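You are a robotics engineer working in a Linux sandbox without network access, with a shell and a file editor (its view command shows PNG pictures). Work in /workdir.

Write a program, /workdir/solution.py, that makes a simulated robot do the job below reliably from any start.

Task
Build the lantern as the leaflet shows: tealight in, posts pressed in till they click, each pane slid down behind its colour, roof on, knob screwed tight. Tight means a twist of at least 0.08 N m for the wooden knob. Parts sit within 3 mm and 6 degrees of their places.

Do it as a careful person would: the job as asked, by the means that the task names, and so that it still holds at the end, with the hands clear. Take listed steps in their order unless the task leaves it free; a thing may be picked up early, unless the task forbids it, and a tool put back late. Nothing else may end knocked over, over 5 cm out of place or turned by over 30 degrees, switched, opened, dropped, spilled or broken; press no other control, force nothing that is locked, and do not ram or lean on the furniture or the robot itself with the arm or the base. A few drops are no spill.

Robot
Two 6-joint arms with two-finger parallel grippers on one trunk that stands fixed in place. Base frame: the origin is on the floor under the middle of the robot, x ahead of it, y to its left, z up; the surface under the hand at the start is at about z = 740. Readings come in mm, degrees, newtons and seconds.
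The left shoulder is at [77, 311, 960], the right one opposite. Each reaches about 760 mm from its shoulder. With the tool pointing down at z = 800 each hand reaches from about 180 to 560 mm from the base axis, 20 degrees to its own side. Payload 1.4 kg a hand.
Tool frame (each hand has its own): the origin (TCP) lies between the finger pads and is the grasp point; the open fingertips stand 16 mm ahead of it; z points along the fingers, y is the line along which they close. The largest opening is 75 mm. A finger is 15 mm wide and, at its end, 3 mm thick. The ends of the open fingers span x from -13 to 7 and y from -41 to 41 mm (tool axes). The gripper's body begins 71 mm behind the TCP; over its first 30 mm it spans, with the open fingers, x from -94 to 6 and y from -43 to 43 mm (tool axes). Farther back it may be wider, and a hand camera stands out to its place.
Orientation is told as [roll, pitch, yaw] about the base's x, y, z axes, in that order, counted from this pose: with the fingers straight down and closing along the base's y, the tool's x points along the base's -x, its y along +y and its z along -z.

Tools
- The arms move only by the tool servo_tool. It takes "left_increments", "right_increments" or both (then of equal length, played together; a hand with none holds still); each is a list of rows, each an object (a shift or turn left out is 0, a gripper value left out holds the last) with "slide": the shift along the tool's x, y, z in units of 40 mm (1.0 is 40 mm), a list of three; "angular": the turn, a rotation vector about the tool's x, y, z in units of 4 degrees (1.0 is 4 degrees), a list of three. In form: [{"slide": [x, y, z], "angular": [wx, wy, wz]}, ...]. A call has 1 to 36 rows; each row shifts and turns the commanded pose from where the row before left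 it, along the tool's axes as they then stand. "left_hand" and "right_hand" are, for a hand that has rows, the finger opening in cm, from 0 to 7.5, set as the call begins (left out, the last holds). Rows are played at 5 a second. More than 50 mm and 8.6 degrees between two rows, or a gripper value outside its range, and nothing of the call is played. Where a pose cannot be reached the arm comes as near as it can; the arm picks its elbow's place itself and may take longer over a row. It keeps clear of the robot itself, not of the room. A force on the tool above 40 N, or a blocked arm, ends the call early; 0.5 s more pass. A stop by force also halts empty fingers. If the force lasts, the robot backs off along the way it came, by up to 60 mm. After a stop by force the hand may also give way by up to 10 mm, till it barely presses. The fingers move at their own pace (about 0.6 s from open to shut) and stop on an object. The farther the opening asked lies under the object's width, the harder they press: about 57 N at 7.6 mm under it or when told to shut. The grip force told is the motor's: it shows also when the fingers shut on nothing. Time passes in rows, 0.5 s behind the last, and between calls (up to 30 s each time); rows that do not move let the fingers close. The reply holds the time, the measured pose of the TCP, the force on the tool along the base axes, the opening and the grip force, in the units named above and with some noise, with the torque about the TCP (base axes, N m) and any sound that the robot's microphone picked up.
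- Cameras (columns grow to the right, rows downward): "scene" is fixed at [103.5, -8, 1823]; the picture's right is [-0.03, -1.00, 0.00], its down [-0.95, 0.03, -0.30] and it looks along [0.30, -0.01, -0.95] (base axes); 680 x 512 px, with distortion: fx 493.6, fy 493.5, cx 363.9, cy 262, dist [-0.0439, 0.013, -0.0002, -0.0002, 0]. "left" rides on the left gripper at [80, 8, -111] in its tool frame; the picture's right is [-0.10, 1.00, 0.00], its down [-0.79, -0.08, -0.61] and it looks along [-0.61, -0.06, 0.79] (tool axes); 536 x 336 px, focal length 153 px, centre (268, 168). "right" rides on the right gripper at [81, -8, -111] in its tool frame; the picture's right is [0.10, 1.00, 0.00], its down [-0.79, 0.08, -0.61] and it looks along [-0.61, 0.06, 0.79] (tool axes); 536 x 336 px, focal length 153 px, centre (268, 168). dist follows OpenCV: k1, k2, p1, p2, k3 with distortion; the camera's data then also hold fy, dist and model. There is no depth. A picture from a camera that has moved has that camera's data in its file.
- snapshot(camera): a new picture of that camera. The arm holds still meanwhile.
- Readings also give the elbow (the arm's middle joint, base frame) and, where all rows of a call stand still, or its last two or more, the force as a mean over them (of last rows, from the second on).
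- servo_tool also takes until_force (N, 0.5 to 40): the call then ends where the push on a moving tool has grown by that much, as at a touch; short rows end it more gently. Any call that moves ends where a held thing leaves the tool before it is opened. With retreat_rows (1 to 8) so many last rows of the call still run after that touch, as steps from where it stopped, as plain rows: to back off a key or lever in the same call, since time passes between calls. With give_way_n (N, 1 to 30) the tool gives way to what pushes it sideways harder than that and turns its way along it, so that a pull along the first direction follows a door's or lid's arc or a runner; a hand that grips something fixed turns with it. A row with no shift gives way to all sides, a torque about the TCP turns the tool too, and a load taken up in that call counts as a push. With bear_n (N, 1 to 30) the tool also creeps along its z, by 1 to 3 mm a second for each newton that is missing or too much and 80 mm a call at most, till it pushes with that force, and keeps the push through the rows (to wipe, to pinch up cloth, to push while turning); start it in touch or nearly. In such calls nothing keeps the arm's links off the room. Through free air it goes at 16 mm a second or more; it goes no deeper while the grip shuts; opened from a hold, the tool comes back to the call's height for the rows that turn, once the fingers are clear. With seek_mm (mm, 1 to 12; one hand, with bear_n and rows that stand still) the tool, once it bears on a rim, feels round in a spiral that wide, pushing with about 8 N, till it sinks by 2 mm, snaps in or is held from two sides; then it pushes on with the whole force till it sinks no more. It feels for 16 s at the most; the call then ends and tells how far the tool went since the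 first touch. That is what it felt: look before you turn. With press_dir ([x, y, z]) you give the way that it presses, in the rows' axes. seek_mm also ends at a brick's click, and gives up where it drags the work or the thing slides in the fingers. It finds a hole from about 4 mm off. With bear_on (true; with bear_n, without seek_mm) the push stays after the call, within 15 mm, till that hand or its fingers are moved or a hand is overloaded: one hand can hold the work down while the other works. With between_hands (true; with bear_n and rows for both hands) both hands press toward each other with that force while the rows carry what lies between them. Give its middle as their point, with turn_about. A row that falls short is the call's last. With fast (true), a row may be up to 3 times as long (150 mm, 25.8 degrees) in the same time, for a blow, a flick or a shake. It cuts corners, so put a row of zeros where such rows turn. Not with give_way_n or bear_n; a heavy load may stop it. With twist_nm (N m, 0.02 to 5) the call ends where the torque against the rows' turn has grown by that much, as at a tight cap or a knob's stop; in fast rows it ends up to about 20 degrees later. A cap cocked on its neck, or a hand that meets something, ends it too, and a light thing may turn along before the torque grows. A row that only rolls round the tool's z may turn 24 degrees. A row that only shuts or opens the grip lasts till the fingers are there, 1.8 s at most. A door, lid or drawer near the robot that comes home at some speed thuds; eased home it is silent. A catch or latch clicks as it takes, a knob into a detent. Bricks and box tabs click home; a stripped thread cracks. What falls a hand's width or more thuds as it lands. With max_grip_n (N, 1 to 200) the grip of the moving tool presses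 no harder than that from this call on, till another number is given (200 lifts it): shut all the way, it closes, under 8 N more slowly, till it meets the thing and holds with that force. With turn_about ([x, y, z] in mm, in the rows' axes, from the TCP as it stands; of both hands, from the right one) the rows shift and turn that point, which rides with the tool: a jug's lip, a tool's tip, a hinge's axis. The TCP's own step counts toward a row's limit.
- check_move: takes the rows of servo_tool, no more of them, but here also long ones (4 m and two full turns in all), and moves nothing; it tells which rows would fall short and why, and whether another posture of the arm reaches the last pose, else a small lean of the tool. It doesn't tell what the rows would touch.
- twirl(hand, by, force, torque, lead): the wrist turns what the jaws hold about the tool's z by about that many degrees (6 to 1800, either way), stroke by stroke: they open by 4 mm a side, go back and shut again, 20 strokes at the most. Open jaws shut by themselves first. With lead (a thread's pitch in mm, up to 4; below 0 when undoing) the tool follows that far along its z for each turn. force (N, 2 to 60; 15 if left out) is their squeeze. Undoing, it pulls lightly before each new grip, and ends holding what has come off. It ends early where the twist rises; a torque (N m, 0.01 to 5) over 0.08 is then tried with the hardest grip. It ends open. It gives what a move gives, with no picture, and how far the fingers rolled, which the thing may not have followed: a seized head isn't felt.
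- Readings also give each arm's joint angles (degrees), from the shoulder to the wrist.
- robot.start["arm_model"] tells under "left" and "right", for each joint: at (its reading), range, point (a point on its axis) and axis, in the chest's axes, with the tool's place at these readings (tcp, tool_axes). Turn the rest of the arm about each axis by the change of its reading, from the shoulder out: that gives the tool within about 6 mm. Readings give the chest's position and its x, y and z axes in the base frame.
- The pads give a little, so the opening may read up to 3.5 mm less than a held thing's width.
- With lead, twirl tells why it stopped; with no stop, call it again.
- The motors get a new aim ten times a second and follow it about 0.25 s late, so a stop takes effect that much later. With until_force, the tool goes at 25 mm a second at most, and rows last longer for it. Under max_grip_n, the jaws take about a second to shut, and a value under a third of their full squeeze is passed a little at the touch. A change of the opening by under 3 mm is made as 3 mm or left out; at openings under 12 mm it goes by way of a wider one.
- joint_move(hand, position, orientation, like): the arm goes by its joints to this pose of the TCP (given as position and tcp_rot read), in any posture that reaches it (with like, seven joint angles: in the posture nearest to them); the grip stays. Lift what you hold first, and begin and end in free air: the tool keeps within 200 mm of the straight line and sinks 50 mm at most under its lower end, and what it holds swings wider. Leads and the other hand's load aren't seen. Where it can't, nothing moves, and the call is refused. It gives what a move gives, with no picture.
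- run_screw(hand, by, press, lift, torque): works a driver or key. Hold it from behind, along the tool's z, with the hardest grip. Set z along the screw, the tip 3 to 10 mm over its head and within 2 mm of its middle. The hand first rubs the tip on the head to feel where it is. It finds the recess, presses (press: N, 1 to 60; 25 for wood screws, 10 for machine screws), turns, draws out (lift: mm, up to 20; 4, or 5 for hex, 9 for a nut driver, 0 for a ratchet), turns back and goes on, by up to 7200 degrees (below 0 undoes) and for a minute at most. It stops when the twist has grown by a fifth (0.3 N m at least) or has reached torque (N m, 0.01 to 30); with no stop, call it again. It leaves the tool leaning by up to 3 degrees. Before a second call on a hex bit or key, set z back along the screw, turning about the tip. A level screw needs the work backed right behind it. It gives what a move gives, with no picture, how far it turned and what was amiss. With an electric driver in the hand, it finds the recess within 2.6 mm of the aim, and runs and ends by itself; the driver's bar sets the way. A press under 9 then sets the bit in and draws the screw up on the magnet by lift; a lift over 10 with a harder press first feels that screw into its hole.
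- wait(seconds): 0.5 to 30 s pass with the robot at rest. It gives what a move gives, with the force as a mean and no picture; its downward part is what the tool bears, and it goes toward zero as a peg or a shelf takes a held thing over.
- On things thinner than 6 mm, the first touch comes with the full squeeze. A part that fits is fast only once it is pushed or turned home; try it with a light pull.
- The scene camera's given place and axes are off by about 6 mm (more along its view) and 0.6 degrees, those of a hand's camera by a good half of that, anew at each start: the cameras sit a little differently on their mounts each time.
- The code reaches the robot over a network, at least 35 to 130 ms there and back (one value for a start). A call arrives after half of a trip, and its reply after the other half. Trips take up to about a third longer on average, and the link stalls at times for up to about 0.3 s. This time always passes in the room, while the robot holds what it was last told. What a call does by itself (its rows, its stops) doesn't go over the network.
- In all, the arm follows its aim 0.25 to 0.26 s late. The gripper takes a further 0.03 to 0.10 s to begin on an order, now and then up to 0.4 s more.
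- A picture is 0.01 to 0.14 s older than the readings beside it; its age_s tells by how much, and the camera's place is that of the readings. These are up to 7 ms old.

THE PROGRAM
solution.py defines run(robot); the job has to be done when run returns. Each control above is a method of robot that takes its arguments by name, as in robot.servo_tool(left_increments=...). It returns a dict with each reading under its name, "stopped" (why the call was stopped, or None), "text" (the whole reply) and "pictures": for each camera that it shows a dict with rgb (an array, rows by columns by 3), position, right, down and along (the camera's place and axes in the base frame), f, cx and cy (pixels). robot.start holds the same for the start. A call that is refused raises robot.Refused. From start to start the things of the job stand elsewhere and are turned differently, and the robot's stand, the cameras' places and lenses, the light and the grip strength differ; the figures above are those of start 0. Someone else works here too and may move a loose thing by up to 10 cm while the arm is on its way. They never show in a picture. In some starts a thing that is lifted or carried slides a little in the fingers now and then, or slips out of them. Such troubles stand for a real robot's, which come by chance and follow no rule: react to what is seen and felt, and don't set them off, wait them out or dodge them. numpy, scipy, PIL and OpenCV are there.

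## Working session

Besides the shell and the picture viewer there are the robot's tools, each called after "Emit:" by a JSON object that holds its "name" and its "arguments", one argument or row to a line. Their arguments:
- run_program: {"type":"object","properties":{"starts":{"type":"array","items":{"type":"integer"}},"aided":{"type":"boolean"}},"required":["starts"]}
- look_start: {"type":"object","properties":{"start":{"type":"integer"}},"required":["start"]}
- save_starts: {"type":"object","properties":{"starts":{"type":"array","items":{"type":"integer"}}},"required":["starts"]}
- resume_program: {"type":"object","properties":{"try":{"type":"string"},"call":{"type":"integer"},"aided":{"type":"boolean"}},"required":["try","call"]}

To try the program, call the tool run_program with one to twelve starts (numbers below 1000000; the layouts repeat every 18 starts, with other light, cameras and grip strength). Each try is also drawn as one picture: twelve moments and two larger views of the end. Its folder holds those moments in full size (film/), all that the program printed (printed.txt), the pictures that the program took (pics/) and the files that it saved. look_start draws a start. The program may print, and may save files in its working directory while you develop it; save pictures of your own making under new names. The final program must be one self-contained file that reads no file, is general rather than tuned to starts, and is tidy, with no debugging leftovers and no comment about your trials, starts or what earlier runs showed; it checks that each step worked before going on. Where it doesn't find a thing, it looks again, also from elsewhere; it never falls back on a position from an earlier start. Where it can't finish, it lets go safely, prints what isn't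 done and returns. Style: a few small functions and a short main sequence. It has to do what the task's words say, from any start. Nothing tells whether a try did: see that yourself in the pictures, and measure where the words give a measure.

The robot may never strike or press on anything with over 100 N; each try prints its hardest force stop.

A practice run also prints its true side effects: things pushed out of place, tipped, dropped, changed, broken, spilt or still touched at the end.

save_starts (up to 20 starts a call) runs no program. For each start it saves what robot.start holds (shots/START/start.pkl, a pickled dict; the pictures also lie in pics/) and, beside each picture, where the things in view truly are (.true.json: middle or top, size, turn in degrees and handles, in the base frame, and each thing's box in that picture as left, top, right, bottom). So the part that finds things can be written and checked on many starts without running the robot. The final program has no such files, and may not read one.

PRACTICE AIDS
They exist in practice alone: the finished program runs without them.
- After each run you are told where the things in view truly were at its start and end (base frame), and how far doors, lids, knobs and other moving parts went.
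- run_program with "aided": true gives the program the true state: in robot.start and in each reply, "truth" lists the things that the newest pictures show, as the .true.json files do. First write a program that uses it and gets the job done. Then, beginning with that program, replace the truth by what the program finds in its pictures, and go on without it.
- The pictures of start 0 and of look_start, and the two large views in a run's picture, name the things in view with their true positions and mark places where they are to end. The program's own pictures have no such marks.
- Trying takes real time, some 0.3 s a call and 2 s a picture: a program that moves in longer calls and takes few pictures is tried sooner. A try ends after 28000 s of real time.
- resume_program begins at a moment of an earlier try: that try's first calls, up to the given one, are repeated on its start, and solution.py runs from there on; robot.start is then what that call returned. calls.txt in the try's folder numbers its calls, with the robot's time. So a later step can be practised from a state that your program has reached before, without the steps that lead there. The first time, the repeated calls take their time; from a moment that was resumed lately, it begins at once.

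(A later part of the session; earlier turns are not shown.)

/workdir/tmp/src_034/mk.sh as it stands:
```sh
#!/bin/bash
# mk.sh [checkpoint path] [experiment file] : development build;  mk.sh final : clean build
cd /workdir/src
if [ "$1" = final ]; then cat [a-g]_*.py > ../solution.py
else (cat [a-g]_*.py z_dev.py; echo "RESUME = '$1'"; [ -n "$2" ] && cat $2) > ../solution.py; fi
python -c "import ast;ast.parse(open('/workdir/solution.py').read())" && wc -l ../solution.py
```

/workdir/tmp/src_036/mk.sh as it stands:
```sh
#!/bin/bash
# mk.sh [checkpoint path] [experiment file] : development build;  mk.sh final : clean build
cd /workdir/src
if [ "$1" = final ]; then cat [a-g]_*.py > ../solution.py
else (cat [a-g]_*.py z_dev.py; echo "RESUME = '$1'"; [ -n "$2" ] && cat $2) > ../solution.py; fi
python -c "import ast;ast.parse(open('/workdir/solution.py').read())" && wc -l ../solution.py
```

```bash
cd /workdir/src; head -c 29000 f_job.py
```

```text
# ------------------------------------------------------------------ handling

TOUCH = 5.5         # the arm's lag when a part rests on something with a few newtons
STROKE = 100        # degrees that the knob is turned between two grips
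IN_PADS = np.array([1, 0, 1, 0, 1, 0])      # flat pads leave a part free to slide in x and z and to swivel about y


def stance(part, T):
    """The pose in which the fingers take a part: a pane leans loosely in its rack and is handier tipped to the robot."""
    racked = part.is_pane and T[2, 2] > 0.99 and T[2, 3] < BOARD_TOP / 2
    return shift(*T[:3, 3]) @ pitch(-1) @ spin(np.degrees(np.arctan2(T[1, 0], T[0, 0]))) if racked else T


def taking(part):
    """The tool's poses that it takes to pick the part up, as a function of the one for the grip."""
    return lambda G: [G, shift(z=part.kind.lift) @ G]


def entry(part, target):
    """How high above the target the part first meets it: a pane's rack is much lower than the posts."""
    return part.kind.entry if target[2, 3] > BOARD_TOP / 2 else min(part.kind.entry, 17)


def placing(part, target):
    """The tool's poses that it takes to put the part at the target, as a function of the last one."""
    strokes = [target @ spin(-STROKE) @ inv(target)] if part.kind is KNOB and target[2, 3] > 100 else []
    return lambda G: [move @ G for move in [shift(z=max(entry(part, target) + 20, part.kind.lift)), np.eye(4)] + strokes]


def best_turn(arm, part, T, grip, goals):
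    """Of the part's like-looking turns about its axis at pose T, the handiest for this grip: (effort, turned pose)."""
    choices = [T @ turn for turn in turned(part.kind.symmetry, 360)]
    efforts = [arm.effort(goals(P @ grip), part.kind.opening, part) if (P @ grip)[2, 2] < 0.1 else np.inf for P in choices]
    return min(efforts), choices[int(np.argmin(efforts))]


def plan(arm, part, source, target):
    """The handiest way to take a part from one pose to another: (effort, grip, the two poses as turned for it)."""
    best = (np.inf, None, None, None)
    for rank, grip in enumerate(part.kind.grips):
        take, taken = best_turn(arm, part, stance(part, source), grip, taking(part))
        taken = source @ inv(stance(part, source)) @ taken
        if take + rank / 3 < best[0]:
            place, placed = best_turn(arm, part, target, grip, placing(part, target))
            best = min(best, (take + place + rank / 3, grip, taken, placed), key=lambda way: way[0])
        if best[0] - rank / 3 < (1.8 if part.is_pane else 4.5):
            break
    return best


def observe(arm, from_front=False):
    """Hold this hand clear of the lantern, where its camera sees the other hand's work from another side."""
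    yaw, x, y = (-78, -215, 80) if from_front else (-65, -70, 190)
    goal, arm.opening = tool(yaw * arm.sign, 56, (x, y * arm.sign, 200)), 0
    if norm(gap(arm.T, goal)) > 20:
        arm.travel(goal)


def check_hold(arm, part):
    if abs(arm.width - part.kind.width) > max(1.5, part.kind.width / 7):
        part.put(part.T)
        raise Trouble(f"the {part.name} is not in the fingers")


def watch(arm, part):
    """See how a part sits in the fingers now; over the lantern, with both cameras."""
    views = [eye.look() for eye in ([arm, arm.other] if norm(part.T[:2, 3]) < 100 else [arm])]
    check_hold(arm, part)
    for view in views:
        follow_base(view, arm.bench.base)
    if part.kind is TEALIGHT:       # its wax hardly shows against the yellow bar
        side = arm.bench.base.T @ next(p.home for p in arm.bench.parts if p.kind is PANES["yellow"])
        for view in views:
            view.mask(apply(side, box([BAR - SOCKET, 0, 0], [26, 68, 1])))
    if all(edge_on(view.T, part) for view in views):
        return
    T = arm.T @ nudge(gap(np.eye(4), part.local @ part.grip) * IN_PADS) @ inv(part.grip)
    swivel = 12 if len(views) > 1 else 3    # the hand's own camera can hardly tell it
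    found, T, _ = recheck(views, part, T, variances(1, .3, 1, .3, 1, .3), variances(8, .3, 8, .3, swivel, .3), arm.T)
    if found > SURE:
        part.put(T, arm)


def grasp(arm, part, grip):
    """Close in on a part, making sure on the way that it is still there, and grip it."""
    arm.opening, part.source, part.grip = part.kind.opening, stance(part, part.T), grip
    arm.travel(shift(z=part.kind.lift) @ part.source @ grip)
    for back in (part.kind.lift - 18, 0, None):
        if not confirm(arm.look(), part) or norm(gap(part.source, part.T)[:3]) > 18:
            raise Trouble(f"the {part.name} is not where it was")
        goal = stance(part, part.T) @ grip
        if back is not None:
            arm.line(shift(z=back) @ goal, step=12)
    arm.settle(goal)
    arm.fingers(0, max_grip_n=part.kind.squeeze)
    part.carrier, part.local = arm, inv(grip @ nudge(gap(goal, arm.T) * IN_PADS))
    check_hold(arm, part)


def pick(arm, part, grip):
    grasp(arm, part, grip)
    arm.line(shift(z=part.kind.lift) @ arm.T, step=8)
    watch(arm, part)


def sink(arm, part, target, limit):
    """Lower a held part on to the target until it skids off or the arm lags by the limit. Did it get there?"""
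    depth = entry(part, target)
    near = min(depth / 2, 3 + depth / 50)
    for _ in range(40):
        error = gap(arm.T, target @ inv(part.local))
        x, y, z = arm.T[:3, :3] @ error[:3]
        skids = arm.lag > TOUCH and norm(part.T[:2, 3] - target[:2, 3]) > 12
        if arm.lag > limit or skids or z > (-near if part.kind is POST else 8):
            break
        step = min(-z - 4, 25) if 8 < -z < depth - 8 else 3.5
        sideways, most = (arm.command - arm.reading)[:2, 3], 6 + max(arm.lag, 0) / 2
        x, y = np.clip(sideways + 0.7 * np.array([x, y]), -most, most) - sideways
        arm.play([shift(x, y, -step) @ arm.command @ nudge(error * [0, 0, 0, .7, .7, .7])], step=max(step / 4, 1.8))
    return -z < near and not skids


def press(arm, post, target):
    """Push a post straight down, ever harder, until it clicks."""
    arm.clicked = False
    for more in [1.2] * 3 + [2.4] * 10:
        error = gap(arm.T, target @ inv(post.local))
        x, y, z = arm.T[:3, :3] @ error[:3]
        if arm.clicked or np.hypot(x, y) > 10 or z > 12:
            break
        trim = shift(0.7 * x, 0.7 * y) @ arm.command @ nudge(error * [0, 0, 0, .7, .7, .7])
        arm.play([trim @ nudge(arm.lead([0, 0, -more]))], step=3)
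    arm.ease()
    return arm.clicked


def lower(arm, part, place, snaps=False):
    """Set a held part into its place (a function, as the base may give way), feeling round for it if need be."""
    def above(height):
        return shift(z=depth + height) @ offset @ place() @ inv(part.local)

    depth, offset = entry(part, place()), np.eye(4)
    arm.travel(above(max(20, 36 - depth)))
    for k in range(8):
        watch(arm, part)
        offset = spin(137.5 * k) @ shift(1.2 * k ** 0.5) @ spin(-137.5 * k)
        if arm.effort([above(7), above(-depth)], arm.width, part, slack=3) == np.inf:
            raise Trouble(f"the {part.name} sits askew in the fingers")
        arm.line(above(7), step=6)
        free = arm.lag
        watch(arm, part)
        arm.settle(above(6))
        entered = sink(arm, part, offset @ place(), TOUCH + max(free / 2, -0.5))
        arm.bench.base.spread += variances(1, 1, 1)
        if entered and (not snaps or press(arm, part, offset @ place())):
            return
        rise(arm, max(above(10)[2, 3] - arm.T[2, 3], 8), step=6)
    raise Trouble(f"the {part.name} does not go into its place")


def rise(arm, height, step):
    """Lift the hand straight up, by this much or as far as the arm reaches."""
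    heights = [z for z in np.linspace(0, height, 9)[1:] if z > 0 and arm.aim(shift(z=z) @ arm.T)[2] > 0]
    if heights:
        arm.line(shift(z=heights[-1]) @ arm.T, step=step)


def let_go(arm):
    """Stop pushing, open the fingers and lift them clear."""
    arm.ease()
    if part := arm.load:
        arm.fingers(part.kind.opening)
        part.put(part.T)
    rise(arm, part.kind.lift if part else KNOB.lift, step=12)


def free_places(arm, part):
    """The poses in which the part could lie on a free stretch of the board, spot by spot."""
    others = [p for p in arm.bench.known() if p is not part]
    for x, y in ((-55, 200), (-55, 330), (-30, 120)):
        poses = [resting(part, attitude, np.array([x, y * arm.sign, 0])) for attitude in part.kind.rests[::2]]
        yield [T for T in poses if all(clearance(part.shape, shift(z=15) @ T, p.shape, p.T) > 12 for p in others)]


def put_back(arm, part):
    """Get rid of a held part without dropping it: where it came from, or else on the board."""
    rise(arm, min(part.kind.entry + 10, 120 - part.T[2, 3]), step=8)
    for poses in [[part.source], *free_places(arm, part)]:
        ways = [best_turn(arm, part, T, inv(part.local), placing(part, T)) for T in poses]
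        effort, placed = min(ways, key=lambda way: way[0], default=(np.inf, None))
        if effort < np.inf and arm.load:
            with suppress(Trouble):
                lower(arm, part, lambda: placed)
                break
    else:
        if arm.load:
            with suppress(Trouble):
                arm.travel(shift(*[-55, 130 * arm.sign, 30] - apply(part.T, part.shape.middle)) @ shift(z=20) @ arm.T)
            sink(arm, part, shift(z=TABLE_TOP - part.T[2, 3]) @ part.T, TOUCH)
    let_go(arm)


def shunt(arm, part):
    """No one grip takes the part home: lay it down on the board in a handier attitude."""
    home = arm.bench.base.T @ part.home
    for poses in free_places(arm, part):
        ways = [way for T in poses if (way := plan(arm, part, part.T, T))[0] < np.inf]
        efforts = [way[0] + plan(arm, part, way[3], home)[0] for way in ways]
        if min(efforts, default=np.inf) < np.inf:
            _, grip, taken, placed = ways[np.argmin(efforts)]
            part.put(taken)
            pick(arm, part, grip)
            lower(arm, part, lambda: placed)
            return let_go(arm)
    raise Trouble(f"no grip takes the {part.name} to its place")


def screw(arm, knob):
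    """Turn the knob clockwise stroke by stroke, following it down, until the twist stops two strokes running."""
    base, stops, grip = arm.bench.base, 0, inv(knob.local)
    yaw, top = gap(base.T, knob.T)[5], min(knob.T[2, 3] + 2, 147.5)

    def about_stud(height, turn):
        return base.T @ shift(z=height) @ spin(yaw + turn) @ grip

    for k in range(36):
        height = max(top - STROKE / 360 * 1.2 * k, 141.5)
        arm.line(*[about_stud(height - 2.5, -a) for a in np.linspace(0, STROKE, 15)[1:]], twist_nm=0.15)
        stops = stops + 1 if arm.reply["stopped"] else 0
        knob.put(base.T @ shift(z=height), base)
        if stops:
            arm.ease()
        arm.fingers(40)
        base.spread += variances(.5, .5, .5)
        if stops >= 2 or k % 3 == 0:
            arm.look()
        if stops >= 2:
            return
        turn = gap(about_stud(0, 0) @ inv(grip), arm.T @ inv(grip))[5]
        if k == 0:
            grip = tool(0, 45, (-3, 0, 19))
        arm.line(*[about_stud(height + 1, a) for a in np.linspace(turn, 0, 14)[1:]], turn=8.5)
        if k % 3 == 0:
            arm.look()
        arm.settle(about_stud(height + 1, 0), 0.9)
        arm.fingers(0, max_grip_n=KNOB.squeeze)
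        if abs(arm.width - KNOB.width) > 3:
            raise Trouble("the knob is not on its stud")
    raise Trouble("the knob does not get tight")


def fills(view, pane, T):
    """Does the pane's colour fill its face at this pose and end at its top? Between the posts its edges are hidden."""
    def colour(low, high):
        face = apply(inv(view.T) @ T, grid([0], np.arange(-30, 31, 5), np.arange(low, high, 3)))
        face = view.pixels(face[view.shows(face, pane)])
        return np.median(view.sample(view.like(COLOURS[pane.kind.colour]), face)) if len(face) > 15 else 0

    return colour(8, 95) > max(0.25, 2 * colour(104, 116))


def at_home(arm, part):
    """Do the cameras show the part in its place? For a post, the click has told already."""
    views, base = [arm.look(), arm.other.look()], arm.bench.base
    T = home = base.T @ part.home
    done = part.kind is POST or part.is_pane and any(fills(view, part, home) for view in views)
    if not done:
        turn = 0.5 if part.kind is KNOB else 4      # the stud keeps the knob upright
        found, T, _ = match(views, part, home, variances(3, 3, 3, turn, turn, turn))
        off = gap(home @ shift(*part.shape.middle), T @ shift(*part.shape.middle))
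        off = np.array([norm(off[:2]) / 3.5, off[2] / 1.6, norm(off[3:5]) / 2.5, off[5] / 5])
        done = found > SURE and np.abs(off).max() < (2 if part.is_pane else 1)
    part.put(home if done else T, base if done else None)
    return done


def install(arm, part):
    """One go at a part: take it, seat it, let go and check it."""
    base = arm.bench.base
    _, grip, taken, placed = plan(arm, part, part.T, base.T @ part.home)
    if grip is None:
        return shunt(arm, part)
    home = inv(base.T) @ placed @ shift(z=7 * (part.kind is KNOB))
    observe(arm.other, from_front=abs((placed @ grip)[0, 1]) > 0.9 and part.kind is not KNOB)
    if part.kind is KNOB and norm(part.T[:3, 3] - placed[:3, 3]) < 9:       # on its thread already: never lift it
        part.put(shift(z=part.T[2, 3] - placed[2, 3]) @ placed)
        grasp(arm, part, grip)
    else:
        part.put(taken)
        pick(arm, part, grip)
        lower(arm, part, lambda: base.T @ home, snaps=part.kind is POST)
    if part.kind is KNOB:
        screw(arm, part)
    let_go(arm)
    if not at_home(arm, part):
        raise Trouble(f"the {part.name} does not sit in its place")


def recover(arm, part):
    """Before another go: empty the hand and look for the part anew."""
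    if arm.load:
        arm.fingers(0)
        with suppress(Trouble):
            check_hold(arm, part)
    if arm.load:
        put_back(arm, part)
    else:
        let_go(arm)
    for other in arm.bench.parts[-2:]:      # a post may have fallen against the roof or the knob, and looks much like them
        if part.kind is POST and other.local is None:
            with suppress(Trouble):
                find(arm, other)
    find(arm, part)


def insist(arm, part):
    """Keep at a part until it is in its place."""
    for attempt in range(7):
        try:
            if attempt:
                recover(arm, part)
            elif part.kind in (TEALIGHT, ROOF, KNOB):
                find(arm, part)
            install(arm, part)
            if part.carrier is arm.bench.base:
                return
        except Trouble as trouble:
            print(f"{trouble}; trying again")
    raise Trouble(f"the {part.name} could not be fitted")


def build(bench):
    """The leaflet's steps in their order; of the panes, the handiest goes first."""
    left, right = bench.left, bench.right
    tealight, *others, roof, knob = bench.parts
    for arm, parts in ((right, [tealight]), (left, others[:4]), (right, others[4:]), (left, [roof, knob])):
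        parts = [part for part in parts if part.carrier is not bench.base]
        while parts:
            observe(arm.other)
            if parts[0].is_pane:
                parts.sort(key=lambda pane: plan(arm, pane, pane.T, bench.base.T @ pane.home)[0])
            insist(arm, parts.pop(0))


def withdraw(bench):
    """Lay down whatever is still held and take both hands clear."""
    for arm in (bench.left, bench.right):
        with suppress(Trouble):
            if arm.load:
                put_back(arm, arm.load)
            observe(arm)


def run(robot):
    bench = Bench(robot)
    try:
        survey(bench)
        build(bench)
        print("The lantern is built.")
    except Trouble as trouble:
        missing = [part.name for part in bench.parts if part.carrier is not bench.base] or ["everything"]
        print(f"Stopped, as {trouble}. Not fitted: {', '.join(missing)}.")
    if bench.parts:
        withdraw(bench)
```

```bash
cd /workdir/src; cat z_dev.py odd.py; ./mk.sh
```

```text
# ------------------------------------------------------------------ development aids
import pickle, time, sys, traceback
np.set_printoptions(precision=1, suppress=True, linewidth=220)
CALLS = []
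LOG, STATE = [], dict(n=0, bench=None, cpu=time.process_time(), wall=time.time())
class Counted:
    def __init__(self, robot):
        self.robot, self.start, self.Refused = robot, robot.start, robot.Refused
        STATE["truth"] = robot.start.get("truth")
    def __getattr__(self, name):
        f = getattr(self.robot, name)
        def call(**kw):
            STATE["n"] += 1
            if STATE.get("t", 0) > 1600: raise RuntimeError("too long")
            r = f(**kw)
            if "t" in r: STATE["t"] = r["t"]
            if r.get("truth"): STATE["truth"] = r["truth"]
            s = [l for l in r["text"].split("\n") if "heard" in l or "out of reach" in l]
            if s or r.get("stopped"): say("   !!", r.get("stopped") or "", s)
            return r
        return call
def say(*a):
    print("[%d %.0fs]" % (STATE["n"], STATE.get("t", 0)), *a)
def short(T):
    return None if T is None else gap(np.eye(4), T)
def wrap(owner, name, after=None, before=None):
    f = owner[name] if isinstance(owner, dict) else getattr(owner, name)
    def g(*a, **k):
        if before: before(*a, **k)
        r = f(*a, **k)
        if after: after(r, *a, **k)
        return r
    owner.__setitem__(name, g) if isinstance(owner, dict) else setattr(owner, name, g)
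G = globals()
def _snap(view, arm):
    view.index = len(LOG)
    LOG.append(dict(side=arm.side, rgb=view.rgb.clip(0, 255).astype(np.uint8), read=view.read, T=view.read, n=STATE["n"], marks=[], f=view.f, truth=STATE.get("truth"),
                    width=arm.width, q=arm.q, reading=arm.reading, gain=np.median(arm.gains or [1], axis=0)))
wrap(Arm, "snapshot", _snap)
def _preloc(arm, view): STATE["before"] = arm.T
def _loc(view, arm, _):
    LOG[view.index].update(T=view.T, found=view.found, tool=arm.T, mount=arm.mount, frame=arm.bench.frame, blockers=[(getattr(o, "name", None) or o.side, getattr(o, "width", None), T) for o, s, T in view.blockers])
    say("    look", arm.side[0], view.index, "%.2f" % view.found, "jump", gap(STATE["before"], arm.T), "base", short(arm.bench.base.T)[[0, 1, 5]])
wrap(Arm, "locate", _loc, _preloc)
def _match(r, views, part, T, spread, frame=None):
    caller = sys._getframe(2).f_code.co_name
    for v in views: LOG[v.index]["marks"].append(dict(name=part.name, T0=T, T=r[1], found=r[0], caller=caller, spread=spread, frame=frame))
    fr = shift(*apply(T, part.shape.middle)) if frame is None else frame
    if part.name == "base": say("     base?", "%.2f" % r[0], short(r[1])[[0, 1, 5]])
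    if caller == "at_home": say("    ", caller, part.name, [v.index for v in views], "%.2f ()" % r[0], "moved", short(inv(fr) @ r[1] @ inv(T) @ fr), true_of(part, r[1]))
def true_of(part, T):
    truth = STATE.get("truth") or []
    if "base0" not in STATE:
        for t in truth:
            if t["name"] == "lantern board": STATE["base0"] = np.array([*t["centre"][:2], 769.])
            if t["name"] == "blue glass pane" and "base0" not in STATE and t["centre"][2] < 800: STATE["base0"] = np.array(t["centre"]) - [57, -160, 29]
    mid = apply(T, part.shape.middle)
    c = [(norm(np.array(t["centre"]) - STATE["base0"] - mid), k) for k, t in enumerate(truth) if part.name.split()[0] in t["name"] and "centre" in t and "base0" in STATE]
    if not c: return ""
    t = truth[min(c)[1]]
    return "| est %s true %s tilt %s" % (mid, np.array(t["centre"]) - STATE["base0"], t["tilt"])
wrap(G, "match", _match)
def _recheck(r, views, part, T, spread, wide, frame=None):
    fr = shift(*apply(T, part.shape.middle)) if frame is None else frame
    say("    ", sys._getframe(2).f_code.co_name, part.name, [v.index for v in views], "%.2f" % r[0], "(%.2f %.2f)" % tuple(m["found"] for m in LOG[views[0].index]["marks"][-2:]), "moved", short(inv(fr) @ r[1] @ inv(T) @ fr), true_of(part, r[1]))
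wrap(G, "recheck", _recheck)
wrap(G, "spot", lambda r, view, part, likely, least: say("   spot", part.name, view.index, r, short(part.local), np.array([m["found"] for m in LOG[view.index]["marks"]]) * 100))
wrap(Arm, "find_fingers", lambda r, arm, views: say("fingers", arm.side, r, gap(arm.given_mount, arm.mount)[:3]))
def _yl(T):
    z, y = T[:3, 2], T[:3, 1]
    return "yaw %.0f lean %.0f" % (np.degrees(np.arctan2(-y[0], y[1])), np.degrees(np.arctan2(z[0] * y[1] - z[1] * y[0], -z[2])))
wrap(Arm, "scout", lambda r, arm, stops: r[-1].max() > .1 and say("    swing lack %.2f" % r[-1].max(), len(stops), r[2][r[-1].argmax()][:3, 3]))
wrap(G, "plan", lambda r, arm, part, s, t: sys._getframe(2).f_code.co_name != "install" or say("  plan", part.name, "%.1f" % r[0], "" if r[1] is None else _yl(r[2] @ r[1]) + " -> " + _yl(r[3] @ r[1]), "cpu %.0f" % (time.process_time() - STATE["cpu"])))
wrap(Arm, "swing", lambda r, arm, q: say("    swing", arm.side[0], arm.T[:3, 3], _yl(arm.T), "lag", (arm.reading - arm.command)[:3, 3]))
wrap(Arm, "fingers", lambda r, arm, o, **k: say("    fingers", arm.side[0], o, "->", arm.width, arm.reply[arm.side + "_grip_force"]))
wrap(Arm, "settle", lambda r, arm, goal, *a: say("    settled", arm.T[:3, 3] - goal[:3, 3], gap(goal, arm.T)[3:], "lag", (arm.reading - arm.command)[:3, 3]))
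def _play(r, arm, *a, **k):
    f = sys._getframe(2)
    CALLS.append(dict(n=STATE["n"], side=arm.side, by=f.f_code.co_name, command=arm.command, reading=arm.reading, q=arm.q, J=arm.kin.forward(arm.q)[1], T=arm.T,
                      force=arm.reply[arm.side + "_wrist_force"], torque=arm.reply[arm.side + "_wrist_torque"]))
    if f.f_code.co_name in ("sink", "press"):
        part, target = f.f_locals.get("part") or f.f_locals["post"], f.f_locals["target"]
        say("     ", f.f_code.co_name, part.T[:3, 3] - target[:3, 3], short(part.T @ inv(target))[3:], "lag", (arm.reading - arm.command)[:3, 3], "limit %.1f" % f.f_locals.get("limit", 0), "F", np.array(arm.reply[arm.side + "_wrist_force"]), gap(arm.command, arm.reading)[3:], true_of(part, part.T)[-38:] if part.kind is POST else "")
    if "twist_nm" in k:
        say("      stroke", arm.T[:3, 3], _yl(arm.T), "lag", (arm.reading - arm.command)[:3, 3], "M", arm.reply[arm.side + "_wrist_torque"], arm.width)
wrap(Arm, "play", _play)
def checkpoint(name):
    class P(pickle.Pickler):
        def persistent_id(self, o):
            if isinstance(o, Counted): return "robot"
            if isinstance(o, type) and o.__name__ in G and o.__module__ == Part.__module__ and o.__name__ not in ("Rotation", "ConvexHull"): return o.__name__
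            return NAMED.get(id(o))
    P(open(f"cp_{name}.pkl", "wb")).dump((STATE["n"], STATE["bench"]))
NAMED = {id(eval(e)): e for k in ["TEALIGHT", "POST", "ROOF", "KNOB"] + ["PANES['%s']" % c for c in PANE_COLOURS] for e in (k, k + ".shape")}
def restore(robot, path):
    class U(pickle.Unpickler):
        def persistent_load(self, k): return robot if k == "robot" else eval(k, G)
    STATE["n"], bench = U(open(path, "rb")).load()
    for arm in bench.left, bench.right:
        arm.clicked = False; arm.kin.range[2, 0] = 20; arm.kin.easy = arm.kin.range + [12, -12]
    bench.board.shape, bench.base.shape = BOARD, base_shape(["yellow", "green", "red", "blue"])
    return bench
def _begin(arm, part, *a):
    STATE["bench"] = arm.bench
    k = arm.bench.parts.index(part)
    say("=====", part.name, k); checkpoint(STATE["n"])
wrap(G, "insist", None, _begin)
_run = run
def run(robot):
    robot = Counted(robot)
    if RESUME:
        G["survey"], real = lambda b: None, Bench
        restored = restore(robot, RESUME)
        G["Bench"] = type("Bench", (real,), dict(__new__=lambda c, r: restored))
    try:
        _run(robot)
    except Exception:
        print(traceback.format_exc())
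    finally:
        say("END cpu %.0f wall %.0f" % (time.process_time() - STATE["cpu"], time.time() - STATE["wall"]), "\n" + " " * 1800)
        pickle.dump(LOG, open("log.pkl", "wb"))
        pickle.dump(CALLS, open("calls.pkl", "wb"))
"""odd.py RUN... : lines where an estimate moved a lot, was far from the truth or scored low"""
import sys, glob, re, numpy as np
V=lambda s: np.array(s.split(),float)
for r in sys.argv[1:]:
  for f in sorted(glob.glob('/workdir/runs/%s*/printed.txt'%r)):
    print('==',f.split('/')[-2]); n=0
    for l in open(f):
        m=re.search(r'\] (\d\.\d\d) \(.*moved \[(.*?)\]( \| est \[(.*?)\] true \[(.*?)\] tilt (\d+))?',l); show=False
        if m:
            mv=V(m[2]); show=np.abs(mv[:3]).max()>3 or np.abs(mv[3:]).max()>4 or float(m[1])<.45
            if m[3]:
                d=V(m[4])-V(m[5]); show|=np.abs(d).max()>3.6 and np.abs(d).max()<30
        m=re.search(r'look . \d+ (\d\.\d\d) jump',l)
        if m: show=float(m[1])<.45
        show|=bool(re.search('again|Stopped|Traceback|Error|!!',l)) and not re.search('snap|torque grew',l)
        if show and n<int(__import__('os').environ.get('N',14)): print(re.sub(' +',' ',l.strip())[:170]); n+=1
1425 ../solution.py
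```

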